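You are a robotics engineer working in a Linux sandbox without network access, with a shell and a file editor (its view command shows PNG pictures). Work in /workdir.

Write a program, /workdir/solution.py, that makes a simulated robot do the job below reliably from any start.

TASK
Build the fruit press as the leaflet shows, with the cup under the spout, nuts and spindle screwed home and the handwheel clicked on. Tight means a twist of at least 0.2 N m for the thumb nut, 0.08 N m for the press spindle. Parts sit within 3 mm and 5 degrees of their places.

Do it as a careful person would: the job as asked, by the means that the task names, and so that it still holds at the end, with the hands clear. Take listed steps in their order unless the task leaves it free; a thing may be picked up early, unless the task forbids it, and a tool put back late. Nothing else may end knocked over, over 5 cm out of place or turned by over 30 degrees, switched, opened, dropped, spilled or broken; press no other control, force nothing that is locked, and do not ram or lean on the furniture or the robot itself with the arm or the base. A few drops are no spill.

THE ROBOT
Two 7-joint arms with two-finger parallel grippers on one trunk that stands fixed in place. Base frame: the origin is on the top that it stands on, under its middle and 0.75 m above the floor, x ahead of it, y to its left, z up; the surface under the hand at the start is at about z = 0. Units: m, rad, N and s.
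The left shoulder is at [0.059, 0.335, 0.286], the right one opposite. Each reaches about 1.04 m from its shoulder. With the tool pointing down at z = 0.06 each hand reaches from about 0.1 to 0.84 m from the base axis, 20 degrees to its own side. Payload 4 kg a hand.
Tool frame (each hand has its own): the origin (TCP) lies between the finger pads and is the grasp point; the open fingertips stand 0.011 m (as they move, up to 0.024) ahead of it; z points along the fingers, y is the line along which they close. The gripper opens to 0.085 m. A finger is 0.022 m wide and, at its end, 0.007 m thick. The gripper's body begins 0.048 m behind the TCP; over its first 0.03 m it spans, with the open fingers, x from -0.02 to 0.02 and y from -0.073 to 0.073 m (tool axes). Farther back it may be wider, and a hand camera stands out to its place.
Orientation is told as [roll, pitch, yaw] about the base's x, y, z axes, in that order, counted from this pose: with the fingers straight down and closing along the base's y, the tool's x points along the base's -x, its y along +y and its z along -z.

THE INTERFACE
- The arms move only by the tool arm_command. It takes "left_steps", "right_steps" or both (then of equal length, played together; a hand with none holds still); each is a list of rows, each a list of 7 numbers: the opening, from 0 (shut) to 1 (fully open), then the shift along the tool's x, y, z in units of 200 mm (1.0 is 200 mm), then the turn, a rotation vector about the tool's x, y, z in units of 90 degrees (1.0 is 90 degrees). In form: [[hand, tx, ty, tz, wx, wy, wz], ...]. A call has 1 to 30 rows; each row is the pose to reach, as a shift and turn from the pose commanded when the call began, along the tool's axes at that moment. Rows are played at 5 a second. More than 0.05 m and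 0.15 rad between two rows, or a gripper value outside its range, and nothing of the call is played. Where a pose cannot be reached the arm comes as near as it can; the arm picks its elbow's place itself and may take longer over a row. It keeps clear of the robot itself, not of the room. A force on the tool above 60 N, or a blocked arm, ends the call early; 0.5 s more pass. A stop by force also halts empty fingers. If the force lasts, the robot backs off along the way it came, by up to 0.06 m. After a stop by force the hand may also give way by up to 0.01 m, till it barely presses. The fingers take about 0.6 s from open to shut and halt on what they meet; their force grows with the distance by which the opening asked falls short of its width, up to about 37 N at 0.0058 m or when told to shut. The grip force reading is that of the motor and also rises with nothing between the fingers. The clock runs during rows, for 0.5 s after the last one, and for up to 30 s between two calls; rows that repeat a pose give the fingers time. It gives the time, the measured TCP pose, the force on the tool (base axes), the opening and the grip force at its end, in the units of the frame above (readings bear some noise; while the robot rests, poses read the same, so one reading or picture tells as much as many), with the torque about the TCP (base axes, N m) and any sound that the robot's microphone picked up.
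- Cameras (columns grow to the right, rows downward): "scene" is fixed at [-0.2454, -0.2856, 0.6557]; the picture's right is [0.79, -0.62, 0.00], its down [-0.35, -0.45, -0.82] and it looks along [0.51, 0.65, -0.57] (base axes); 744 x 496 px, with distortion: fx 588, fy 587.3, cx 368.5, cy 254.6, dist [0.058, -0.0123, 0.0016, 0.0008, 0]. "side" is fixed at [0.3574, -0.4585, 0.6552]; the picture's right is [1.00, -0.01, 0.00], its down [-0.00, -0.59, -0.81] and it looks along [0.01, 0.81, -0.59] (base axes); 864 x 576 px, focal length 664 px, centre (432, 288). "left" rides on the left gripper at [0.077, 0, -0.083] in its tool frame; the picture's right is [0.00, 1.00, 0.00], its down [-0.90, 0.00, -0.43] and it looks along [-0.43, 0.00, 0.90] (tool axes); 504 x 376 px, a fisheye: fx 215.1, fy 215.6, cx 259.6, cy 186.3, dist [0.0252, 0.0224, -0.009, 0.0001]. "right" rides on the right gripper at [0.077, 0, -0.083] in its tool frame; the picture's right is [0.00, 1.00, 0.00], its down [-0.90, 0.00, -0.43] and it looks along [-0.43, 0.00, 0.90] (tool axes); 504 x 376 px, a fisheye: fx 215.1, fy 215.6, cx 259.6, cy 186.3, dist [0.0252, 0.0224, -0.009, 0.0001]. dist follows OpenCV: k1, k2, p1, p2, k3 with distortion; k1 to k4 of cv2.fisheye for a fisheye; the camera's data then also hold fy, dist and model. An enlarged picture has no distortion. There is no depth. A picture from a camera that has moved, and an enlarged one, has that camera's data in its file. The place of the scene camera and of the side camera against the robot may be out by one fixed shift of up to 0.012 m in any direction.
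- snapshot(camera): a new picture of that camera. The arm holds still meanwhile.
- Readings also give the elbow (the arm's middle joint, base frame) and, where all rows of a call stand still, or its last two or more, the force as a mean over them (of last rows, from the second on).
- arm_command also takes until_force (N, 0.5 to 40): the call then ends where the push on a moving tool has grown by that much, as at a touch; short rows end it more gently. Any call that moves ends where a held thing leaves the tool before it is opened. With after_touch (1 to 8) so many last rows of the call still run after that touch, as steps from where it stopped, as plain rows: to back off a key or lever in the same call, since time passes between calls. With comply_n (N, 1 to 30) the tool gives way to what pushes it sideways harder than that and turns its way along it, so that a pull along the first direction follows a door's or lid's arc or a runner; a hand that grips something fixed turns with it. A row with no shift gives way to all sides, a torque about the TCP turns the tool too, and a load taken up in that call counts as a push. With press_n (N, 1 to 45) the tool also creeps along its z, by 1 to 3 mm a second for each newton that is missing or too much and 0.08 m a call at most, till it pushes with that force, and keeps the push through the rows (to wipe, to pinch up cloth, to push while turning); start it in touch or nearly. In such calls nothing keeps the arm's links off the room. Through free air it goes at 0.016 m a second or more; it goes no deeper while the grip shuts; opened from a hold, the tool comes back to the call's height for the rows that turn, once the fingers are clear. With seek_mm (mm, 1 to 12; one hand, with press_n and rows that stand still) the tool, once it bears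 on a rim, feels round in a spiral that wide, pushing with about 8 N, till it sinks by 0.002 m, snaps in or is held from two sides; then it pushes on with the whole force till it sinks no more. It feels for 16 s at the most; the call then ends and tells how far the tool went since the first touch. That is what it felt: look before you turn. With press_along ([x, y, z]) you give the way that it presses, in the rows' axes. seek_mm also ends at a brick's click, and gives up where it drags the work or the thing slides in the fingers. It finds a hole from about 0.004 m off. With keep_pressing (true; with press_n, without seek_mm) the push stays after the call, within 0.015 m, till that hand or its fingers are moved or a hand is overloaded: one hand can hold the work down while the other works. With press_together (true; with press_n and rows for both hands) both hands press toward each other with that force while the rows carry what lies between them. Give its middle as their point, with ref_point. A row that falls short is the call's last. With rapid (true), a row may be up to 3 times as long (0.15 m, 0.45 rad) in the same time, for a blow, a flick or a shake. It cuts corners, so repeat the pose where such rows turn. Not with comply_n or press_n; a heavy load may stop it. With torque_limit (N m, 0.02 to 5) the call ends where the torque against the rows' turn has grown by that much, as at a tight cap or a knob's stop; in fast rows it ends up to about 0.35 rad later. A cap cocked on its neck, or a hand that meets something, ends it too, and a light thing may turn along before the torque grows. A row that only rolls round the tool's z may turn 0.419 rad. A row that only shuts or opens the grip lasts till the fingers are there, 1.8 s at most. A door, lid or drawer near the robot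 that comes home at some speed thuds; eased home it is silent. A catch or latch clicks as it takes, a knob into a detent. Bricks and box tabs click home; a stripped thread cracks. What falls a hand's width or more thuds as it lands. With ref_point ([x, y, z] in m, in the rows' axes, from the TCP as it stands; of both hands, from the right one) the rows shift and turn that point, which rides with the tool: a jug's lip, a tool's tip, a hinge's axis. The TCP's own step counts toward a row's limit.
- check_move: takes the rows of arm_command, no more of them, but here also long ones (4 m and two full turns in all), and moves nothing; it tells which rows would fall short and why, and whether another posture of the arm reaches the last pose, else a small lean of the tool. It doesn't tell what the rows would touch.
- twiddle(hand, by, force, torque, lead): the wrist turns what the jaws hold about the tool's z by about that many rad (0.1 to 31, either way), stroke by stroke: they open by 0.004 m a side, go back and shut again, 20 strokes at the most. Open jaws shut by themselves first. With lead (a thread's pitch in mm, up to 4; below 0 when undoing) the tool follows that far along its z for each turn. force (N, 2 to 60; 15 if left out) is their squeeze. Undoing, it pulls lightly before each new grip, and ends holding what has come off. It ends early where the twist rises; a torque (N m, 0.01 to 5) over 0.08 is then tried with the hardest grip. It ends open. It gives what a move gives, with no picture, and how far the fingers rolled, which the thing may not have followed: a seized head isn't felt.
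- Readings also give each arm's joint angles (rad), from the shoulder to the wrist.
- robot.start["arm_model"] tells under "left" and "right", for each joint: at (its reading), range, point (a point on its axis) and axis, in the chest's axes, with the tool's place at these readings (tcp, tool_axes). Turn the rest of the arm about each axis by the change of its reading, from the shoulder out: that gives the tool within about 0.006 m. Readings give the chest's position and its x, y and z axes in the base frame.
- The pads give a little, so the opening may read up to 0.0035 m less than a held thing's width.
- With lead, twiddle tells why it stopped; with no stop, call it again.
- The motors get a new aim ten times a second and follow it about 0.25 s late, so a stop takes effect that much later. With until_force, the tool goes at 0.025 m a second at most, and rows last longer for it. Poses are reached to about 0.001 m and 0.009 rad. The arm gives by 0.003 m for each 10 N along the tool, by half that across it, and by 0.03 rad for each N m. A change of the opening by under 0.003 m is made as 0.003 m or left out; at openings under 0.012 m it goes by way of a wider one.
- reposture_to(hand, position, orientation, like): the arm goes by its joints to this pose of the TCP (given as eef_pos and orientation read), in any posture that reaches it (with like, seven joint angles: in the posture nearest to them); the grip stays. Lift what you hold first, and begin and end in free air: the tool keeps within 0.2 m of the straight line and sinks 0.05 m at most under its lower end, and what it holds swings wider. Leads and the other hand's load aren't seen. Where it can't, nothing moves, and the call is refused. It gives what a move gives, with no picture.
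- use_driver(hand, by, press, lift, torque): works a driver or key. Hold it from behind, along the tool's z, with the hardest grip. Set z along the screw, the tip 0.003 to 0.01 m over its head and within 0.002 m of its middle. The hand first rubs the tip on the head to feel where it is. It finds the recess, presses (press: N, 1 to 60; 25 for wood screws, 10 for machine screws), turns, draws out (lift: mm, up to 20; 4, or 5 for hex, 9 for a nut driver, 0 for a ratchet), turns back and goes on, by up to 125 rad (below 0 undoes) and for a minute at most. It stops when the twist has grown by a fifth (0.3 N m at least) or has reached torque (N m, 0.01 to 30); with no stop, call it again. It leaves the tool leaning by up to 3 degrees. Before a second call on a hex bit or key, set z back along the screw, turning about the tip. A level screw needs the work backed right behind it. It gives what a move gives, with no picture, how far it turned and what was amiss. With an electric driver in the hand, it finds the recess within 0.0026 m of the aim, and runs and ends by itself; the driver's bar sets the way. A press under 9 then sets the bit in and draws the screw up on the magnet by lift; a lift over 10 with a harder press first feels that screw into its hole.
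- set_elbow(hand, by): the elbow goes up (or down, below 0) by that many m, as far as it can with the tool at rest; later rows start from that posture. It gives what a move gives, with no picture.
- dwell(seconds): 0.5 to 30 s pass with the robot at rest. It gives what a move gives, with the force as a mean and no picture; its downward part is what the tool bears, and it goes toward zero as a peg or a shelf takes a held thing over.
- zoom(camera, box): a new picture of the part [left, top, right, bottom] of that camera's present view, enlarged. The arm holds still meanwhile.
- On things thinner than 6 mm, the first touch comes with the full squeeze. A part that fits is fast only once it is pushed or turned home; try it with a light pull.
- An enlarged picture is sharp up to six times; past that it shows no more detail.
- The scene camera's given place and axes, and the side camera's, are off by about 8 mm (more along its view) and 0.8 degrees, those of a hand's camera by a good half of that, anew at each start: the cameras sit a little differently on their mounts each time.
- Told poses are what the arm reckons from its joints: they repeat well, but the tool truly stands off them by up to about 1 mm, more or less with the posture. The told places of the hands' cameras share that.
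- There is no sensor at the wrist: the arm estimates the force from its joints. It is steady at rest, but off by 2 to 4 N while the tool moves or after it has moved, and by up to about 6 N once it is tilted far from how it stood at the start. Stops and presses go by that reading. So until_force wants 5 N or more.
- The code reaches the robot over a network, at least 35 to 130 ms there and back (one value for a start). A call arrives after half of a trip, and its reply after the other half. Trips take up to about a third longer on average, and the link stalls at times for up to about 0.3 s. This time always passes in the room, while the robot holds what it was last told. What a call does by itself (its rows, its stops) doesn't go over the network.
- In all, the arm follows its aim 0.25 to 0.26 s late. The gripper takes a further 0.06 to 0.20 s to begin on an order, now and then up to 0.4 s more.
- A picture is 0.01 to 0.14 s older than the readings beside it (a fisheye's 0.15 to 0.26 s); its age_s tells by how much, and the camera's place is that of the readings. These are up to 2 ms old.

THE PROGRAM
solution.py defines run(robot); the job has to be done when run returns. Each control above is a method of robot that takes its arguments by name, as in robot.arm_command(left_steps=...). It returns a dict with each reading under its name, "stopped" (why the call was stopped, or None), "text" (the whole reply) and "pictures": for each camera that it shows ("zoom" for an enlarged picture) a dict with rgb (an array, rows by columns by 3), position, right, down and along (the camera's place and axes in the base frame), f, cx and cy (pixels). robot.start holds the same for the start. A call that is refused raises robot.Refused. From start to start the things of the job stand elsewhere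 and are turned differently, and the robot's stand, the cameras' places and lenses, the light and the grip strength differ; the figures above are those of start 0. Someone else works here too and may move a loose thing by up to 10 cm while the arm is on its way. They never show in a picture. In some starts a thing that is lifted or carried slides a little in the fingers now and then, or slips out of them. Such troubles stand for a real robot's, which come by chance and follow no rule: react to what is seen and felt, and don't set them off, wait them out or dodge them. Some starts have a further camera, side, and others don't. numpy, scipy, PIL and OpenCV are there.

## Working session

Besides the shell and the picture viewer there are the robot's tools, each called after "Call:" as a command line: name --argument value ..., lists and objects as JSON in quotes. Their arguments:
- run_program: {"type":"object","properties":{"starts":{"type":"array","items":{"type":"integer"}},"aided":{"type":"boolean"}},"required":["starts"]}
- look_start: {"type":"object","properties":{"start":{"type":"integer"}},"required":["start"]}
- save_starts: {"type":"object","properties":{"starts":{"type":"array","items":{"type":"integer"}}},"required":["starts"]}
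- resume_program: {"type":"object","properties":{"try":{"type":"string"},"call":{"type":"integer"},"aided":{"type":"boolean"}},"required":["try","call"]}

Start 0 reads:
time_s: 0.0
left_eef_pos: [0.3514, 0.4927, 0.3656]
left_orientation: [0.0, 0.0, 0.0]
left_force: [0.0, 0.0, 0.0]
left_wrist_torque: [0.0, 0.0, 0.0]
left_finger_gap: 0.0852
left_finger_force: 0.0
left_joint angles: [-0.229, 0.044, 0.304, 1.627, -0.014, 1.473, -2.609]
left_elbow: [0.079, 0.3399, 0.7061]
right_eef_pos: [0.451, 0.0901, 0.298]
right_orientation: [0.0, 0.0, 0.0]
right_force: [0.0, 0.0, 0.0]
right_wrist_torque: [0.0, 0.0, 0.0]
right_finger_gap: 0.0852
right_finger_force: 0.1
right_joint angles: [0.819, 0.665, 0.0, 0.937, 0.0, 1.539, 2.323]
right_elbow: [0.2409, -0.1441, 0.6172]
chest position: [-0.0001, 0.0001, 0.2859]
chest axes: [[1.0, 0.0, 0.0], [0.0, 1.0, 0.0], [0.0, 0.0, 1.0]]
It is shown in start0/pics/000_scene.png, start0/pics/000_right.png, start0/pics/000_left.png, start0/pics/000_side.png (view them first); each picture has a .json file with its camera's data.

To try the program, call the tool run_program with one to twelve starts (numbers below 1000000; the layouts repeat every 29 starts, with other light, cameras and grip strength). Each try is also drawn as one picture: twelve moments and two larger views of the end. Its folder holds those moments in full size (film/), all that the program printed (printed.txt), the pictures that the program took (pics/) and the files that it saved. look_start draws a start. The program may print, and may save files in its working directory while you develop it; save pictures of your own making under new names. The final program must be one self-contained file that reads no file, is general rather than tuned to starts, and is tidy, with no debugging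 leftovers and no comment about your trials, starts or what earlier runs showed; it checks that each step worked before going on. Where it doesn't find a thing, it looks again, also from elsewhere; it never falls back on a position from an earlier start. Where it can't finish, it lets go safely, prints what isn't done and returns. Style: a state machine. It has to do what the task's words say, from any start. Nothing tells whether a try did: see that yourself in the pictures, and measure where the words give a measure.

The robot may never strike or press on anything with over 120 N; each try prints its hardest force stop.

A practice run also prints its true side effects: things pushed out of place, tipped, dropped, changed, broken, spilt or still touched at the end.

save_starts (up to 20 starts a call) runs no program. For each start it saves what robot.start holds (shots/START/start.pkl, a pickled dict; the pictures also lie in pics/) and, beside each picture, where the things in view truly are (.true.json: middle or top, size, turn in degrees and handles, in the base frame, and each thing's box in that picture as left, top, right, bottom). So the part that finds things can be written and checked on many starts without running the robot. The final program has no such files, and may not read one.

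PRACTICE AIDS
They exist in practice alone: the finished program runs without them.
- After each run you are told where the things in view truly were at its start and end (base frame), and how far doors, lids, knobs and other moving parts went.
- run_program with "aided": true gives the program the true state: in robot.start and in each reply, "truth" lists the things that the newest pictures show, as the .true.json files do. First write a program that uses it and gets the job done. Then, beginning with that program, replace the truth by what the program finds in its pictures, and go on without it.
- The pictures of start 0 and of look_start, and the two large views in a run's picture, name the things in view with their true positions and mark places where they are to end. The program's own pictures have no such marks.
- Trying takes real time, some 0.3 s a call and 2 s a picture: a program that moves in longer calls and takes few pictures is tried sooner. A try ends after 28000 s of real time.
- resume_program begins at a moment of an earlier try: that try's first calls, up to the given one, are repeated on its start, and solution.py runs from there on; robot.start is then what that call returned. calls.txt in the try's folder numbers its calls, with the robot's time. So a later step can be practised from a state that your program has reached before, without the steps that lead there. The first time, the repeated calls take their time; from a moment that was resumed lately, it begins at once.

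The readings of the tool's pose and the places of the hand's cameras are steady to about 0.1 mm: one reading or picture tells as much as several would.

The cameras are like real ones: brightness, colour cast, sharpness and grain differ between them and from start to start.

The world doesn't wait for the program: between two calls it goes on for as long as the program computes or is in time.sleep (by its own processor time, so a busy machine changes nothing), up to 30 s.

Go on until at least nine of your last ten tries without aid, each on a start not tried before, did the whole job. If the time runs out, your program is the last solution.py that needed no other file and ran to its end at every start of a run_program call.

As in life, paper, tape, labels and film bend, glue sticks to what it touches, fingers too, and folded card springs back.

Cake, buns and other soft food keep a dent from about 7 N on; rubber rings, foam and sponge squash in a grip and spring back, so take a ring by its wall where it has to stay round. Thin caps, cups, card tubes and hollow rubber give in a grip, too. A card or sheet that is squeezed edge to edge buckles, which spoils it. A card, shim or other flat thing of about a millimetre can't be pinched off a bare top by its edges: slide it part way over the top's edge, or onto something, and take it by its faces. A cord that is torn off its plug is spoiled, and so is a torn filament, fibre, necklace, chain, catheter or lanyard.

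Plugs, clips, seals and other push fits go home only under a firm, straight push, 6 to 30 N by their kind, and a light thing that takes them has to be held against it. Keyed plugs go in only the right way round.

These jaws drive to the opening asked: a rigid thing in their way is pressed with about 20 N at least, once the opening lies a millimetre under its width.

```bash
cd /workdir; ls -laR . | head -60; cat start0/pics/*.json; nproc; free -g; python3 -c "import cv2, scipy, numpy; print(cv2.__version__, scipy.__version__, numpy.__version__)"; pip list 2>/dev/null
```

```text
.:
total 16
drwxr-xr-x  4 agent agent 4096 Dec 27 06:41 .
drwxr-xr-x 22 root  root  4096 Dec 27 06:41 ..
drwxr-xr-x  2 agent agent 4096 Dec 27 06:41 pics
drwxr-xr-x  3 agent agent 4096 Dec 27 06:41 start0

./pics:
total 8
drwxr-xr-x 2 agent agent 4096 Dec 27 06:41 .
drwxr-xr-x 4 agent agent 4096 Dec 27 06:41 ..

./start0:
total 12
drwxr-xr-x 3 agent agent 4096 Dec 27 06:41 .
drwxr-xr-x 4 agent agent 4096 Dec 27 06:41 ..
drwxr-xr-x 2 agent agent 4096 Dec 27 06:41 pics

./start0/pics:
total 1824
drwxr-xr-x 2 agent agent   4096 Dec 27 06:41 .
drwxr-xr-x 3 agent agent   4096 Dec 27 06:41 ..
-rw-r--r-- 1 agent agent    266 Jan  1  1970 000_left.json
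-rw-r--r-- 1 agent agent 315120 Jan  1  1970 000_left.png
-rw-r--r-- 1 agent agent    270 Jan  1  1970 000_right.json
-rw-r--r-- 1 agent agent 282761 Jan  1  1970 000_right.png
-rw-r--r-- 1 agent agent    276 Jan  1  1970 000_scene.json
-rw-r--r-- 1 agent agent 551586 Jan  1  1970 000_scene.png
-rw-r--r-- 1 agent agent    196 Jan  1  1970 000_side.json
-rw-r--r-- 1 agent agent 687804 Jan  1  1970 000_side.png
{"position": [0.2742, 0.492, 0.4478], "right": [-0.0002, 1.0, 0.0003], "down": [0.9027, 0.0, 0.4302], "along": [0.4302, 0.0004, -0.9027], "f": 215.1, "cx": 259.6, "cy": 186.3, "fy": 215.6, "dist": [0.0252, 0.0224, -0.009, 0.0001], "model": "fisheye", "age_s": 0.214}{"position": [0.3745, 0.0905, 0.3808], "right": [-0.0006, 1.0, 0.0009], "down": [0.9026, 0.0002, 0.4305], "along": [0.4305, 0.0011, -0.9026], "f": 215.1, "cx": 259.6, "cy": 186.3, "fy": 215.6, "dist": [0.0252, 0.0224, -0.009, 0.0001], "model": "fisheye", "age_s": 0.246}{"position": [-0.2454, -0.2856, 0.6557], "right": [0.7866, -0.6175, 0.0], "down": [-0.3495, -0.4452, -0.8244], "along": [0.5091, 0.6484, -0.566], "f": 588.0, "cx": 368.5, "cy": 254.6, "fy": 587.3, "dist": [0.058, -0.0123, 0.0016, 0.0008, 0], "model": "radial", "age_s": 0.117}{"position": [0.3574, -0.4585, 0.6552], "right": [1.0, -0.0077, 0.0], "down": [-0.0045, -0.5856, -0.8106], "along": [0.0063, 0.8105, -0.5857], "f": 663.8, "cx": 432.0, "cy": 288.0, "age_s": 0.091}2
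               total        used        free      shared  buff/cache   available
Mem:               3           0           3           0           0           3
Swap:              0           0           0
4.12.0 1.16.1 2.3.5
```

View /workdir/start0/pics/000_scene.png

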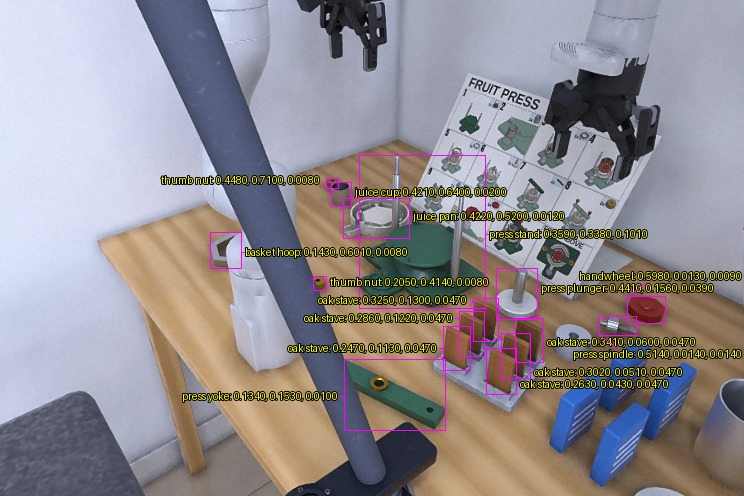

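View /workdir/start0/pics/000_side.png

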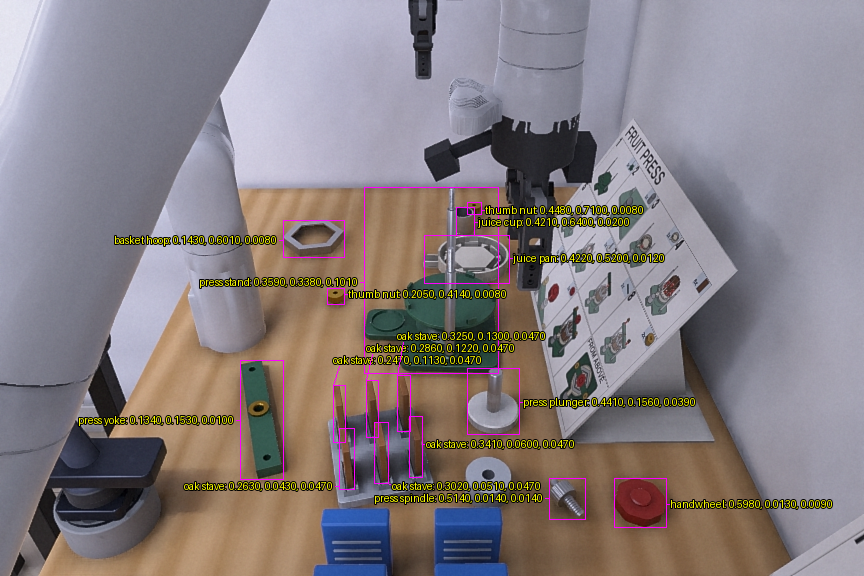

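View /workdir/start0/pics/000_right.png

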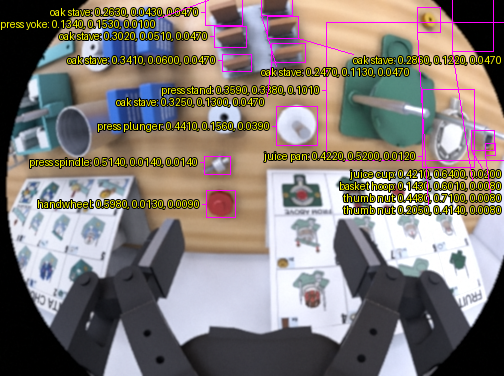

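View /workdir/start0/pics/000_left.png

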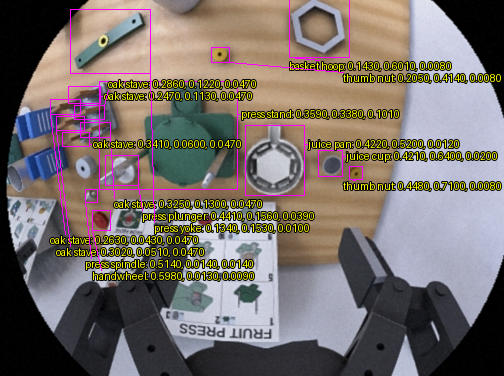

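Call:
save_starts --starts '[0,1,2,3,4,5,6,7,8,9,10,11,12,13,14,15,16,17,18,19]'

```text
shots/0: start.pkl, pics/000_scene.true.json, pics/000_right.true.json, pics/000_left.true.json, pics/000_side.true.json
shots/1: start.pkl, pics/000_scene.true.json, pics/000_right.true.json, pics/000_left.true.json, pics/000_side.true.json
shots/2: start.pkl, pics/000_scene.true.json, pics/000_right.true.json, pics/000_left.true.json, pics/000_side.true.json
shots/3: start.pkl, pics/000_scene.true.json, pics/000_right.true.json, pics/000_left.true.json, pics/000_side.true.json
shots/4: start.pkl, pics/000_scene.true.json, pics/000_right.true.json, pics/000_left.true.json, pics/000_side.true.json
shots/5: start.pkl, pics/000_scene.true.json, pics/000_right.true.json, pics/000_left.true.json, pics/000_side.true.json
shots/6: start.pkl, pics/000_scene.true.json, pics/000_right.true.json, pics/000_left.true.json, pics/000_side.true.json
shots/7: start.pkl, pics/000_scene.true.json, pics/000_right.true.json, pics/000_left.true.json, pics/000_side.true.json
shots/8: start.pkl, pics/000_scene.true.json, pics/000_right.true.json, pics/000_left.true.json, pics/000_side.true.json
shots/9: start.pkl, pics/000_scene.true.json, pics/000_right.true.json, pics/000_left.true.json, pics/000_side.true.json
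shots/10: start.pkl, pics/000_scene.true.json, pics/000_right.true.json, pics/000_left.true.json, pics/000_side.true.json
shots/11: start.pkl, pics/000_scene.true.json, pics/000_right.true.json, pics/000_left.true.json, pics/000_side.true.json
shots/12: start.pkl, pics/000_scene.true.json, pics/000_right.true.json, pics/000_left.true.json, pics/000_side.true.json
shots/13: start.pkl, pics/000_scene.true.json, pics/000_right.true.json, pics/000_left.true.json, pics/000_side.true.json
shots/14: start.pkl, pics/000_scene.true.json, pics/000_right.true.json, pics/000_left.true.json, pics/000_side.true.json
shots/15: start.pkl, pics/000_scene.true.json, pics/000_right.true.json, pics/000_left.true.json, pics/000_side.true.json
shots/16: start.pkl, pics/000_scene.true.json, pics/000_right.true.json, pics/000_left.true.json, pics/000_side.true.json
shots/17: start.pkl, pics/000_scene.true.json, pics/000_right.true.json, pics/000_left.true.json, pics/000_side.true.json
shots/18: start.pkl, pics/000_scene.true.json, pics/000_right.true.json, pics/000_left.true.json, pics/000_side.true.json
shots/19: start.pkl, pics/000_scene.true.json, pics/000_right.true.json, pics/000_left.true.json, pics/000_side.true.json
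```

```bash
cd /workdir; cat > solution.py <<'EOF'
import numpy as np
def run(robot):
    s = robot.start
    for k,v in s.items():
        if k not in ('pictures',): print(k, repr(v)[:3000])
    print([a for a in dir(robot) if not a.startswith('_')])
    r = robot.zoom(camera='scene', box=[410,60,670,310])
    print(r['text'])
    print({k:v for k,v in r['pictures']['zoom'].items() if k!='rgb'}, r['pictures']['zoom']['rgb'].shape)
    r = robot.zoom(camera='scene', box=[430,80,560,190])
    r = robot.zoom(camera='scene', box=[520,110,660,220])
    r = robot.zoom(camera='scene', box=[410,160,540,270])
    r = robot.zoom(camera='scene', box=[500,190,630,300])
EOF
```

```text
(no output)
```

Call:
run_program --starts '[0]' --aided true

```text
start 0: the program ran to its end; ended at 0 s after 5 calls; force stops 0; side effects: none; picture: runs/002_start0/film.png
truly, at the start (base frame, m): press stand middle [0.359, 0.338, 0.101], turned -92.0 degrees; juice cup middle [0.421, 0.64, 0.02], turned 78.0 degrees; juice pan middle [0.422, 0.52, 0.012], turned -90.0 degrees; oak stave middle [0.247, 0.113, 0.047], turned -78.0 degrees; oak stave middle [0.263, 0.043, 0.047], turned -78.0 degrees; oak stave middle [0.286, 0.122, 0.047], turned -78.0 degrees; oak stave middle [0.302, 0.051, 0.047], turned -78.0 degrees; oak stave middle [0.325, 0.13, 0.047], turned -78.0 degrees; oak stave middle [0.341, 0.06, 0.047], turned -78.0 degrees; basket hoop middle [0.143, 0.601, 0.008], turned 161.0 degrees; press plunger middle [0.441, 0.156, 0.039], turned -93.0 degrees; press yoke middle [0.134, 0.153, 0.01], turned 108.0 degrees; thumb nut middle [0.448, 0.71, 0.008], turned -26.0 degrees; thumb nut middle [0.205, 0.414, 0.008], turned -140.0 degrees; press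 spindle middle [0.514, 0.014, 0.014], turned -62.0 degrees; handwheel middle [0.598, 0.013, 0.009], turned -113.0 degrees
truly, at the end (base frame, m): press stand middle [0.359, 0.338, 0.101], turned -92.0 degrees; juice cup middle [0.421, 0.64, 0.02], turned 78.0 degrees; juice pan middle [0.422, 0.52, 0.012], turned -90.0 degrees; oak stave middle [0.247, 0.113, 0.047], turned -78.0 degrees; oak stave middle [0.263, 0.043, 0.047], turned -78.0 degrees; oak stave middle [0.286, 0.122, 0.047], turned -78.0 degrees; oak stave middle [0.302, 0.051, 0.047], turned -78.0 degrees; oak stave middle [0.325, 0.13, 0.047], turned -78.0 degrees; oak stave middle [0.341, 0.06, 0.047], turned -78.0 degrees; basket hoop middle [0.143, 0.601, 0.008], turned 161.0 degrees; press plunger middle [0.441, 0.156, 0.039], turned -93.0 degrees; press yoke middle [0.134, 0.153, 0.01], turned 108.0 degrees; thumb nut middle [0.448, 0.71, 0.008], turned -26.0 degrees; thumb nut middle [0.205, 0.414, 0.008], turned -140.0 degrees; press spindle middle [0.514, 0.014, 0.014], turned -62.0 degrees; handwheel middle [0.598, 0.013, 0.009], turned -113.0 degrees
: 0, 'foot_top_z': [0.0, 0.02]}, {'name': 'thumb nut', 'centre': [0.448, 0.71, 0.008], 'size': [0.028, 0.027, 0.016], 'yaw': -26.0, 'tilt': 0, 'foot_top_z': [0.0, 0.016]}, {'name': 'thumb nut', 'centre': [0.205, 0.414, 0.008], 'size': [0.028, 0.027, 0.016], 'yaw': -140.0, 'tilt': 0, 'foot_top_z': [0.0, 0.016]}, {'name': 'press spindle', 'centre': [0.514, 0.014, 0.014], 'size': [0.028, 0.028, 0.054], 'yaw': -62.0, 'tilt': 90, 'foot_top_z': [0.0, 0.028]}, {'name': 'handwheel', 'centre': [0.598, 0.013, 0.009], 'size': [0.054, 0.054, 0.018], 'yaw': -113.0, 'tilt': 0, 'foot_top_z': [0.0, 0.018]}]
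arm_model {'left': {'at': [-0.22794, 0.04398, 0.30316, 1.62734, -0.01326, 1.47236, -2.60927], 'range': [[-3.05433, 3.05433], [-2.19911, 2.19911], [-3.05433, 3.05433], [0.03491, 2.53073], [-3.05433, 3.05433], [-2.04204, 2.04204], [-3.05433, 3.05433]], 'point': [[0.06, 0.33, -0.1283], [0.0588, 0.3352, 0.0], [0.0664, 0.3435, 0.2102], [0.0786, 0.3401, 0.4203], [0.2606, 0.4399, 0.3997], [0.3515, 0.4932, 0.3893], [0.3516, 0.493, 0.2218]], 'axis': [[0.0, 0.0, -1.0], [-0.2259, 0.9741, 0.0], [0.0429, 0.0099, 0.999], [-0.5061, 0.8624, 0.0131], [0.8576, 0.5048, -0.0985], [-0.5073, 0.8618, 0.0], [-0.0002, -0.0001, -1.0]], 'slides': [False, False, False, False, False, False, False], 'tcp': [0.3515, 0.493, 0.0798], 'tool_axes': [[-1.0, 0.0002, 0.0002], [0.0002, 1.0, -0.0001], [-0.0002, -0.0001, -1.0]]}, 'right': {'at': [0.81873, 0.66462, -0.00035, 0.93654, 0.0, 1.5399, 2.32268], 'range': [[-3.05433, 3.05433], [-2.19911, 2.19911], [-3.05433, 3.05433], [0.03491, 2.53073], [-3.05433, 3.05433], [-2.04204, 2.04204], [-3.05433, 3.05433]], 'point': [[0.06, -0.33, -0.1283], [0.0639, -0.3337, 0.0], [0.1572, -0.2433, 0.1656], [0.2412, -0.1441, 0.3312], [0.3788, 0.0124, 0.3249], [0.451, 0.0898, 0.3217], [0.4509, 0.09, 0.1542]], 'axis': [[0.0, 0.0, 1.0], [-0.7303, 0.6831, 0.0], [-0.4214, -0.4504, -0.7871], [-0.7304, 0.683, 0.0002], [-0.6827, -0.7301, 0.0304], [-0.7304, 0.683, 0.0001], [-0.0002, -0.0004, 1.0]], 'slides': [False, False, False, False, False, False, False], 'tcp': [0.451, 0.0901, 0.0122], 'tool_axes': [[-1.0, 0.0, -0.0002], [0.0, 1.0, 0.0004], [0.0002, 0.0004, -1.0]]}}
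['Refused', 'start']
2.01 times; it has an f, cx and cy of its own
{'position': array([-0.2454, -0.2856,  0.6557]), 'right': array([ 0.7866, -0.6175,  0.    ]), 'down': array([-0.3495, -0.4452, -0.8244]), 'along': array([ 0.5091,  0.6484, -0.566 ]), 'f': 1180.1, 'cx': 32.7, 'cy': 389.1, 'age_s': 0.104} (500, 744, 3)
```

```bash
cd /workdir; ls -R runs | head -50; cat runs/002_start0/calls.txt; head -c 5000 runs/002_start0/printed.txt; echo; cat shots/0/pics/000_scene.true.json
```

```text
runs:
002_start0

runs/002_start0:
calls.txt
film
film.png
pics
printed.txt
solution.py

runs/002_start0/film:
00_0s.png
01_0s.png
02_0s.png
03_0s.png
04_0s.png
05_0s.png
06_0s.png
07_0s.png
08_0s.png
09_0s.png
10_0s.png
11_0s.png

runs/002_start0/pics:
000_left.json
000_left.png
000_right.json
000_right.png
000_scene.json
000_scene.png
000_side.json
000_side.png
001_zoom.json
001_zoom.png
002_zoom.json
002_zoom.png
003_zoom.json
003_zoom.png
004_zoom.json
004_zoom.png
005_zoom.json
005_zoom.png
1 0.1 s zoom
2 0.2 s zoom
3 0.3 s zoom
4 0.4 s zoom
5 0.4 s zoom
stopped None
text 'time_s: 0.0\nleft_eef_pos: [0.3514, 0.4927, 0.3656]\nleft_orientation: [0.0, 0.0, 0.0]\nleft_force: [0.0, 0.0, 0.0]\nleft_wrist_torque: [0.0, 0.0, 0.0]\nleft_finger_gap: 0.0852\nleft_finger_force: 0.0\nleft_joint angles: [-0.229, 0.044, 0.304, 1.627, -0.014, 1.473, -2.609]\nleft_elbow: [0.079, 0.3399, 0.7061]\nright_eef_pos: [0.451, 0.0901, 0.298]\nright_orientation: [0.0, 0.0, 0.0]\nright_force: [0.0, 0.0, 0.0]\nright_wrist_torque: [0.0, 0.0, 0.0]\nright_finger_gap: 0.0852\nright_finger_force: 0.1\nright_joint angles: [0.819, 0.665, 0.0, 0.937, 0.0, 1.539, 2.323]\nright_elbow: [0.2409, -0.1441, 0.6172]\nchest position: [-0.0001, 0.0001, 0.2859]\nchest axes: [[1.0, 0.0, 0.0], [0.0, 1.0, 0.0], [0.0, 0.0, 1.0]]'
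time_s 0.0
left_eef_pos [0.3514, 0.4927, 0.3656]
left_orientation [0.0, 0.0, 0.0]
left_force [0.0, 0.0, 0.0]
left_wrist_torque [0.0, 0.0, 0.0]
left_finger_gap 0.0852
left_finger_force 0.0
left_joint angles [-0.229, 0.044, 0.304, 1.627, -0.014, 1.473, -2.609]
left_elbow [0.079, 0.3399, 0.7061]
right_eef_pos [0.451, 0.0901, 0.298]
right_orientation [0.0, 0.0, 0.0]
right_force [0.0, 0.0, 0.0]
right_wrist_torque [0.0, 0.0, 0.0]
right_finger_gap 0.0852
right_finger_force 0.1
right_joint angles [0.819, 0.665, 0.0, 0.937, 0.0, 1.539, 2.323]
right_elbow [0.2409, -0.1441, 0.6172]
chest position [-0.0001, 0.0001, 0.2859]
chest axes [[1.0, 0.0, 0.0], [0.0, 1.0, 0.0], [0.0, 0.0, 1.0]]
truth [{'name': 'press stand', 'centre': [0.359, 0.338, 0.101], 'size': [0.2, 0.2, 0.201], 'yaw': -92.0, 'tilt': 0, 'foot_top_z': [0.0, 0.201]}, {'name': 'juice cup', 'centre': [0.421, 0.64, 0.02], 'size': [0.042, 0.042, 0.039], 'yaw': 78.0, 'tilt': 0, 'foot_top_z': [0.0, 0.039]}, {'name': 'juice pan', 'centre': [0.422, 0.52, 0.012], 'size': [0.124, 0.149, 0.023], 'yaw': -90.0, 'tilt': 0, 'foot_top_z': [0.0, 0.023]}, {'name': 'oak stave', 'centre': [0.247, 0.113, 0.047], 'size': [0.036, 0.008, 0.07], 'yaw': -78.0, 'tilt': 0, 'foot_top_z': [0.012, 0.082]}, {'name': 'oak stave', 'centre': [0.263, 0.043, 0.047], 'size': [0.036, 0.008, 0.07], 'yaw': -78.0, 'tilt': 0, 'foot_top_z': [0.012, 0.082]}, {'name': 'oak stave', 'centre': [0.286, 0.122, 0.047], 'size': [0.036, 0.008, 0.07], 'yaw': -78.0, 'tilt': 0, 'foot_top_z': [0.012, 0.082]}, {'name': 'oak stave', 'centre': [0.302, 0.051, 0.047], 'size': [0.036, 0.008, 0.07], 'yaw': -78.0, 'tilt': 0, 'foot_top_z': [0.012, 0.082]}, {'name': 'oak stave', 'centre': [0.325, 0.13, 0.047], 'size': [0.036, 0.008, 0.07], 'yaw': -78.0, 'tilt': 0, 'foot_top_z': [0.012, 0.082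]}, {'name': 'oak stave', 'centre': [0.341, 0.06, 0.047], 'size': [0.036, 0.008, 0.07], 'yaw': -78.0, 'tilt': 0, 'foot_top_z': [0.012, 0.082]}, {'name': 'basket hoop', 'centre': [0.143, 0.601, 0.008], 'size': [0.097, 0.112, 0.016], 'yaw': 161.0, 'tilt': 0, 'foot_top_z': [0.0, 0.016]}, {'name': 'press plunger', 'centre': [0.441, 0.156, 0.039], 'size': [0.068, 0.068, 0.078], 'yaw': -93.0, 'tilt': 0, 'foot_top_z': [0.0, 0.078]}, {'name': 'press yoke', 'centre': [0.134, 0.153, 0.01], 'size': [0.198, 0.03, 0.02], 'yaw': 108.0, 'tilt': 0, 'foot_top_z': [0.0, 0.02]}, {'name': 'thumb nut', 'centre': [0.448, 0.71, 0.008], 'size': [0.028, 0.027, 0.016], 'yaw': -26.0, 'tilt': 0, 'foot_top_z': [0.0, 0.016]}, {'name': 'thumb nut', 'centre': [0.205, 0.414, 0.008], 'size': [0.028, 0.027, 0.016], 'yaw': -140.0, 'tilt': 0, 'foot_top_z': [0.0, 0.016]}, {'name': 'press spindle', 'centre': [0.514, 0.014, 0.014], 'size': [0.028, 0.028, 0.054], 'yaw': -62.0, 'tilt': 90, 'foot_top_z': [0.0, 0.028]}, {'name': 'handwheel', 'centre': [0.598, 0.013, 0.009], 'size': [0.054, 0.054, 0.018], 'yaw': -113.0, 'tilt': 0, 'foot_top_z': [0.0, 0.018]}]
arm_model {'left': {'at': [-0.22794, 0.04398, 0.30316, 1.62734, -0.01326, 1.47236, -2.60927], 'range': [[-3.05433, 3.05433], [-2.19911, 2.19911], [-3.05433, 3.05433], [0.03491, 2.53073], [-3.05433, 3.05433], [-2.04204, 2.04204], [-3.05433, 3.05433]], 'point': [[0.06, 0.33, -0.1283], [0.0588, 0.3352, 0.0], [0.0664, 0.3435, 0.2102], [0.0786, 0.3401, 0.4203], [0.2606, 0.4399, 0.3997], [0.3515, 0.4932, 0.3893], [0.3516, 0.493, 0.2218]], 'axis': [[0.0, 0.0, -1.0], [-0.2259, 0.9741, 0.0], [0.0429, 0.0099, 0.999], [-0.5061, 0.8624, 0.0131], [0.8576, 0.5048, -0.0985], [-0.5073, 0.8618, 0.0], [-0.0002, -0.0001, -1.0]], 'slides': [False, False, False, False, False, False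, False], 'tcp': [0.3515, 0.493, 0.0798], 'tool_axes': [[-1.0, 0.0002, 0.0002], [0.0002, 1.0, -0.0001], [-0.0002, -0.0001, -1.0]]}, 'right': {'at': [0.81873, 0.66462, -0.00035, 0.93654, 0.0, 1.5399, 2.32268], 'range': [[-3.05433, 3.05433], [-2.19911, 2.19911], [-3.05433, 3.05433], [0.03491, 2.53073], [-3.05433, 3.05433], [-2.04204, 2.04204], [-3.05433, 3.05433]], 'point': [[0.06, -0.33, -0.1283], [0.0639, -0.3337, 0.0], [0.1572, -0.2433, 0.1656], [0.2412, -0.1441, 0.3312], [0.3788, 0.0124, 0.3249], [0.451, 0.0898, 0.3217], [0.4509, 0.09, 0.1542]], 'axis': [[0.0, 0.0, 1.0], [-0.7303, 0.6831, 0.0], [-0.4214, -0.4504, -0.7871], [-0.7304, 0.683, 0.0002
{"time_s": 0.0, "things": [{"name": "press stand", "centre": [0.359, 0.338, 0.101], "size": [0.2, 0.2, 0.201], "yaw": -92.0, "tilt": 0, "foot_top_z": [0.0, 0.201], "box": [359, 155, 485, 308]}, {"name": "juice cup", "centre": [0.421, 0.64, 0.02], "size": [0.042, 0.042, 0.039], "yaw": 78.0, "tilt": 0, "foot_top_z": [0.0, 0.039], "box": [331, 182, 351, 206]}, {"name": "juice pan", "centre": [0.422, 0.52, 0.012], "size": [0.124, 0.149, 0.023], "yaw": -90.0, "tilt": 0, "foot_top_z": [0.0, 0.023], "box": [343, 198, 409, 238]}, {"name": "oak stave", "centre": [0.247, 0.113, 0.047], "size": [0.036, 0.008, 0.07], "yaw": -78.0, "tilt": 0, "foot_top_z": [0.012, 0.082], "box": [443, 326, 470, 370]}, {"name": "oak stave", "centre": [0.263, 0.043, 0.047], "size": [0.036, 0.008, 0.07], "yaw": -78.0, "tilt": 0, "foot_top_z": [0.012, 0.082], "box": [486, 348, 516, 394]}, {"name": "oak stave", "centre": [0.286, 0.122, 0.047], "size": [0.036, 0.008, 0.07], "yaw": -78.0, "tilt": 0, "foot_top_z": [0.012, 0.082], "box": [459, 311, 484, 356]}, {"name": "oak stave", "centre": [0.302, 0.051, 0.047], "size": [0.036, 0.008, 0.07], "yaw": -78.0, "tilt":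 0, "foot_top_z": [0.012, 0.082], "box": [501, 333, 530, 378]}, {"name": "oak stave", "centre": [0.325, 0.13, 0.047], "size": [0.036, 0.008, 0.07], "yaw": -78.0, "tilt": 0, "foot_top_z": [0.012, 0.082], "box": [473, 298, 498, 341]}, {"name": "oak stave", "centre": [0.341, 0.06, 0.047], "size": [0.036, 0.008, 0.07], "yaw": -78.0, "tilt": 0, "foot_top_z": [0.012, 0.082], "box": [515, 318, 543, 362]}, {"name": "basket hoop", "centre": [0.143, 0.601, 0.008], "size": [0.097, 0.112, 0.016], "yaw": 161.0, "tilt": 0, "foot_top_z": [0.0, 0.016], "box": [210, 232, 241, 268]}, {"name": "press plunger", "centre": [0.441, 0.156, 0.039], "size": [0.068, 0.068, 0.078], "yaw": -93.0, "tilt": 0, "foot_top_z": [0.0, 0.078], "box": [496, 268, 537, 319]}, {"name": "press yoke", "centre": [0.134, 0.153, 0.01], "size": [0.198, 0.03, 0.02], "yaw": 108.0, "tilt": 0, "foot_top_z": [0.0, 0.02], "box": [344, 359, 445, 430]}, {"name": "thumb nut", "centre": [0.448, 0.71, 0.008], "size": [0.028, 0.027, 0.016], "yaw": -26.0, "tilt": 0, "foot_top_z": [0.0, 0.016], "box": [326, 178, 338, 188]}, {"name": "thumb nut", "centre": [0.205, 0.414, 0.008], "size": [0.028, 0.027, 0.016], "yaw": -140.0, "tilt": 0, "foot_top_z": [0.0, 0.016], "box": [313, 276, 326, 290]}, {"name": "press spindle", "centre": [0.514, 0.014, 0.014], "size": [0.028, 0.028, 0.054], "yaw": -62.0, "tilt": 90, "foot_top_z": [0.0, 0.028], "box": [599, 316, 636, 335]}, {"name": "handwheel", "centre": [0.598, 0.013, 0.009], "size": [0.054, 0.054, 0.018], "yaw": -113.0, "tilt": 0, "foot_top_z": [0.0, 0.018], "box": [627, 296, 665, 323]}]}
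```

View /workdir/runs/002_start0/pics/001_zoom.png

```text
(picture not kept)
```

View /workdir/runs/002_start0/film.png

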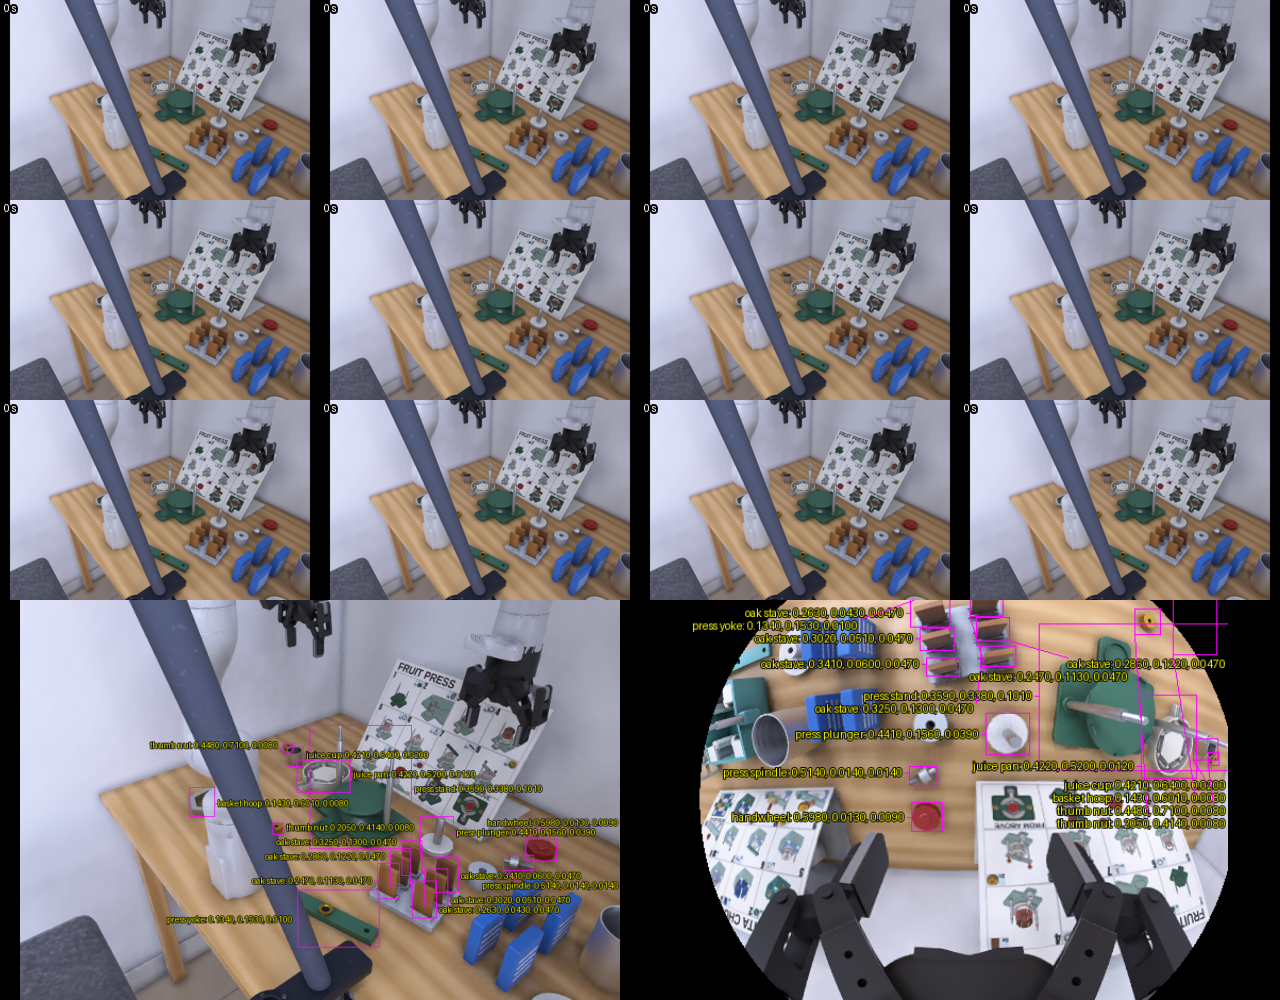

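```bash
cd /workdir; mkdir -p tmp; cat > mont.py <<'EOF'
import sys, cv2, numpy as np
def mont(files, out, cols, w=None, labels=None):
    ims=[cv2.imread(f) if isinstance(f,str) else f for f in files]
    if w: ims=[cv2.resize(i,(w,int(round(i.shape[0]*w/i.shape[1]))),interpolation=cv2.INTER_AREA if i.shape[1]>w else cv2.INTER_CUBIC) for i in ims]
    H=max(i.shape[0] for i in ims); W=max(i.shape[1] for i in ims)
    rows=(len(ims)+cols-1)//cols
    M=np.zeros((rows*H,cols*W,3),np.uint8)
    for k,i in enumerate(ims):
        r,c=divmod(k,cols); M[r*H:r*H+i.shape[0],c*W:c*W+i.shape[1]]=i
        if labels: cv2.putText(M,str(labels[k]),(c*W+3,r*H+16),0,0.5,(0,255,255),1)
    cv2.imwrite(out,M)
if __name__=='__main__':
    mont(sys.argv[4:],sys.argv[1],int(sys.argv[2]),int(sys.argv[3]) or None,[f.split('/')[-1][:-4] for f in sys.argv[4:]])
EOF
python3 -c "
from mont import *
mont([f'shots/{i}/pics/000_scene.png' for i in range(12)],'tmp/m.png',3,496,list(range(12)))
"
python3 - <<'EOF'
import pickle, json, glob
for i in range(20):
    s=pickle.load(open(f'/workdir/shots/{i}/start.pkl','rb'))
    th={}
    for f in glob.glob(f'/workdir/shots/{i}/pics/*.true.json'):
        for t in json.load(open(f))['things']:
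            th[(t['name'],tuple(t['centre']))]=t
    print(i, list(s['pictures']), s['left_eef_pos'], s['right_eef_pos'], s['chest position'])
    print('   ', '; '.join(f"{k[0].split()[-1]} {k[1][0]:.2f},{k[1][1]:.2f} {t['yaw']:.0f}"+(f" t{t['tilt']}" if t['tilt'] else '') for k,t in sorted(th.items()) if 'stave' not in k[0]), '| staves', [ (round(sum(k[1][j] for k in th if 'stave' in k[0])/6,2)) for j in (0,1)], [t['yaw'] for k,t in th.items() if 'stave' in k[0]][:1], len(th))
EOF
```

```text
0 ['scene', 'right', 'left', 'side'] [0.3514, 0.4927, 0.3656] [0.451, 0.0901, 0.298] [-0.0001, 0.0001, 0.2859]
    hoop 0.14,0.60 161; handwheel 0.60,0.01 -113; cup 0.42,0.64 78; pan 0.42,0.52 -90; plunger 0.44,0.16 -93; spindle 0.51,0.01 -62 t90; stand 0.36,0.34 -92; yoke 0.13,0.15 108; nut 0.20,0.41 -140; nut 0.45,0.71 -26 | staves [0.29, 0.09] [-78.0] 16
1 ['scene', 'right', 'left', 'side'] [0.4523, 0.0828, 0.3419] [0.4978, -0.3497, 0.287] [-0.0, 0.0, 0.2857]
    hoop 0.06,0.17 112; handwheel 0.61,-0.30 128; cup 0.25,0.12 84; pan 0.37,0.18 -91; plunger 0.40,-0.22 -77; spindle 0.11,-0.15 179 t90; stand 0.34,-0.03 -89; yoke 0.15,-0.02 121; nut 0.13,-0.24 22; nut 0.34,0.34 94 | staves [0.25, -0.23] [-102.0] 16
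2 ['scene', 'right', 'left', 'side'] [0.3692, 0.0736, 0.3564] [0.4923, -0.2301, 0.2734] [-0.0001, 0.0001, 0.2859]
    hoop 0.19,0.22 -22; handwheel 0.61,-0.29 97; cup 0.18,0.33 174; pan 0.40,0.35 -51; plunger 0.45,-0.15 -106; spindle 0.13,-0.17 99 t90; stand 0.38,0.03 -86; yoke 0.23,0.02 -90; nut 0.15,0.03 -93; nut 0.16,0.08 57 | staves [0.29, -0.17] [-96.0] 16
3 ['scene', 'right', 'left', 'side'] [0.4591, -0.0253, 0.3681] [0.4263, -0.5195, 0.3619] [0.0001, 0.0001, 0.2858]
    hoop 0.04,0.12 -95; handwheel 0.45,-0.25 -5; cup 0.25,0.33 -77; pan 0.36,0.18 -95; plunger 0.08,-0.18 32; spindle 0.38,-0.36 -6 t90; stand 0.33,-0.01 -90; yoke 0.18,-0.05 -89; nut 0.10,-0.07 36; nut 0.11,-0.00 72 | staves [0.24, -0.28] [-80.0] 16
4 ['scene', 'right', 'left', 'side'] [0.459, 0.0294, 0.3683] [0.4566, -0.2946, 0.2911] [-0.0001, 0.0, 0.2858]
    hoop 0.20,0.20 -15; handwheel 0.56,-0.27 -46; cup 0.33,0.27 90; pan 0.48,0.35 -37; plunger 0.11,0.03 61; spindle 0.46,-0.19 -84 t90; stand 0.39,0.01 -83; yoke 0.23,0.01 -92; nut 0.14,-0.06 151; nut 0.17,-0.29 32 | staves [0.32, -0.25] [-93.0] 16
5 ['scene', 'right', 'left', 'side'] [0.3587, 0.1151, 0.3615] [0.4755, -0.2628, 0.2739] [0.0001, -0.0001, 0.2858]
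    hoop 0.16,0.15 -81; handwheel 0.56,-0.36 116; cup 0.19,0.29 -131; pan 0.45,0.36 140; plunger 0.45,-0.13 -91; spindle 0.49,-0.24 -35 t90; stand 0.41,0.07 -87; yoke 0.15,-0.11 -109; nut 0.16,0.04 -141; nut 0.27,0.04 114 | staves [0.3, -0.2] [-95.0] 16
6 ['scene', 'right', 'left', 'side'] [0.4416, 0.128, 0.3141] [0.4242, -0.1772, 0.3048] [-0.0001, -0.0, 0.2858]
    hoop 0.26,0.27 -88; handwheel 0.58,-0.23 -54; cup 0.14,0.19 -89; pan 0.43,0.23 -91; plunger 0.43,-0.16 172; spindle 0.12,-0.18 162 t90; stand 0.37,0.03 -88; yoke 0.21,0.01 -92; nut 0.15,-0.10 78; nut 0.22,0.16 26 | staves [0.31, -0.2] [-90.0] 16
7 ['scene', 'right', 'left', 'side'] [0.4404, 0.1315, 0.2618] [0.462, -0.2853, 0.3346] [0.0001, 0.0001, 0.2858]
    hoop 0.15,0.21 -4; handwheel 0.51,-0.32 -123; cup 0.28,0.36 170; pan 0.43,0.29 150; plunger 0.44,-0.15 -1; spindle 0.37,-0.19 -92 t90; stand 0.40,0.03 -83; yoke 0.17,0.03 167; nut 0.12,-0.06 140; nut 0.26,0.10 -110 | staves [0.25, -0.21] [-82.0] 16
8 ['scene', 'right', 'left', 'side'] [0.4474, 0.5304, 0.3582] [0.375, -0.0266, 0.3124] [-0.0001, -0.0, 0.2859]
    hoop 0.41,0.60 80; handwheel 0.56,-0.08 -70; cup 0.11,0.47 -171; pan 0.40,0.43 9; plunger 0.43,0.03 -81; spindle 0.48,-0.16 172 t90; stand 0.39,0.22 -93; yoke 0.11,0.17 -97; nut 0.23,0.16 4; nut 0.25,0.42 -171 | staves [0.29, -0.04] [-97.0] 16
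9 ['scene', 'right', 'left', 'side'] [0.4523, 0.0817, 0.3136] [0.4852, -0.4232, 0.2614] [-0.0, 0.0, 0.2859]
    hoop 0.08,0.18 -127; handwheel 0.59,-0.30 134; cup 0.35,0.39 -101; pan 0.33,0.19 -89; plunger 0.38,-0.21 -90; spindle 0.41,-0.33 -107 t90; stand 0.35,-0.04 -80; yoke 0.18,-0.02 -84; nut 0.10,0.06 -172; nut 0.17,0.28 -127 | staves [0.2, -0.26] [-78.0] 16
10 ['scene', 'right', 'left', 'side'] [0.4353, 0.1493, 0.2669] [0.4234, -0.1801, 0.3229] [-0.0001, 0.0001, 0.2859]
    hoop 0.29,0.19 180; handwheel 0.63,-0.33 128; cup 0.25,0.36 80; pan 0.55,0.28 -92; plunger 0.43,-0.17 -81; spindle 0.23,-0.07 129 t90; stand 0.39,0.01 -90; yoke 0.16,-0.01 -98; nut 0.42,0.43 114; nut 0.43,0.17 -10 | staves [0.27, -0.22] [-70.0] 16
11 ['scene', 'right', 'left', 'side'] [0.4416, 0.6084, 0.3019] [0.3723, 0.0521, 0.2893] [0.0, -0.0, 0.2857]
    hoop 0.12,0.66 -40; handwheel 0.51,0.19 -90; cup 0.39,0.81 -44; pan 0.39,0.62 -91; plunger 0.41,0.24 -96; spindle 0.58,0.12 -136 t90; stand 0.38,0.41 -89; yoke 0.23,0.45 -85; nut 0.17,0.40 -83; nut 0.27,0.59 -112 | staves [0.28, 0.17] [-98.0] 16
12 ['scene', 'right', 'left', 'side'] [0.4217, 0.1841, 0.3665] [0.4912, -0.2327, 0.27] [0.0001, -0.0001, 0.2858]
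    hoop 0.20,0.25 -177; handwheel 0.57,-0.36 -120; cup 0.14,0.10 91; pan 0.41,0.21 -85; plunger 0.42,-0.17 -170; spindle 0.24,-0.31 -175 t90; stand 0.34,0.01 -4; yoke 0.12,-0.07 -102; nut 0.28,0.38 -44; nut 0.35,-0.32 -173 | staves [0.25, -0.2] [-94.0] 16
13 ['scene', 'right', 'left', 'side'] [0.4196, 0.1879, 0.2744] [0.4233, -0.1791, 0.3059] [0.0001, 0.0001, 0.2858]
    hoop 0.23,0.44 82; handwheel 0.53,-0.26 175; cup 0.12,0.24 154; pan 0.29,0.25 0; plunger 0.39,-0.11 -178; spindle 0.18,-0.20 175 t90; stand 0.33,0.06 -91; yoke 0.13,0.00 59; nut 0.09,0.16 -60; nut 0.18,0.13 -154 | staves [0.28, -0.13] [-91.0] 16
14 ['scene', 'right', 'left', 'side'] [0.4066, 0.2154, 0.2882] [0.447, -0.109, 0.2731] [0.0003, 0.0, 0.2858]
    hoop 0.23,0.34 173; handwheel 0.44,-0.11 -168; cup 0.34,0.45 -148; pan 0.41,0.28 -94; plunger 0.50,-0.31 -70; spindle 0.14,-0.04 -127 t90; stand 0.37,0.07 -80; yoke 0.15,0.11 116; nut 0.20,-0.27 152; nut 0.28,0.23 36 | staves [0.31, -0.2] [-81.0] 16
15 ['scene', 'right', 'left', 'side'] [0.4491, 0.3065, 0.3304] [0.3716, -0.0586, 0.3414] [0.0, -0.0002, 0.2857]
    hoop 0.23,0.25 -174; handwheel 0.67,-0.18 -27; cup 0.27,0.36 80; pan 0.39,0.34 -83; plunger 0.47,-0.04 -6; spindle 0.08,-0.14 29 t90; stand 0.41,0.12 -92; yoke 0.13,0.13 15; nut 0.14,0.35 91; nut 0.21,0.01 -141 | staves [0.32, -0.12] [-100.0] 16
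16 ['scene', 'right', 'left', 'side'] [0.4343, 0.1513, 0.2798] [0.477, -0.261, 0.3077] [-0.0001, -0.0002, 0.2857]
    hoop 0.22,0.30 29; handwheel 0.50,-0.28 23; cup 0.11,0.14 97; pan 0.38,0.23 -90; plunger 0.48,-0.40 94; spindle 0.41,-0.12 -12 t90; stand 0.40,0.02 -89; yoke 0.23,0.04 -79; nut 0.17,-0.25 151; nut 0.47,-0.12 14 | staves [0.29, -0.18] [-95.0] 16
17 ['scene', 'right', 'left', 'side'] [0.4374, 0.1421, 0.3118] [0.4585, -0.2923, 0.2719] [0.0002, -0.0, 0.2856]
    hoop 0.22,0.28 166; handwheel 0.57,-0.26 -133; cup 0.56,0.34 81; pan 0.38,0.21 -84; plunger 0.45,-0.16 -84; spindle 0.22,-0.30 104 t90; stand 0.41,-0.00 -89; yoke 0.24,0.06 -101; nut 0.10,-0.04 78; nut 0.16,-0.04 -138 | staves [0.32, -0.2] [-95.0] 16
18 ['scene', 'right', 'left', 'side'] [0.4125, 0.5512, 0.3033] [0.3761, 0.0082, 0.3182] [-0.0001, -0.0002, 0.2858]
    hoop 0.21,0.67 -88; handwheel 0.55,0.21 80; cup 0.45,0.79 -151; pan 0.37,0.69 -91; plunger 0.39,0.29 -117; spindle 0.46,0.12 -96 t90; stand 0.35,0.48 -97; yoke 0.09,0.50 -30; nut 0.04,0.61 -80; nut 0.19,0.39 -104 | staves [0.23, 0.22] [-111.0] 16
19 ['scene', 'right', 'left', 'side'] [0.4529, 0.5143, 0.3617] [0.3741, 0.0377, 0.298] [-0.0001, 0.0, 0.2858]
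    hoop 0.11,0.55 71; handwheel 0.43,0.06 -78; cup 0.23,0.58 -49; pan 0.37,0.47 -90; plunger 0.46,-0.11 -86; spindle 0.27,-0.07 -177 t90; stand 0.34,0.26 -106; yoke 0.16,0.29 91; nut 0.04,0.23 33; nut 0.07,0.16 -175 | staves [0.27, 0.05] [-91.0] 16
```

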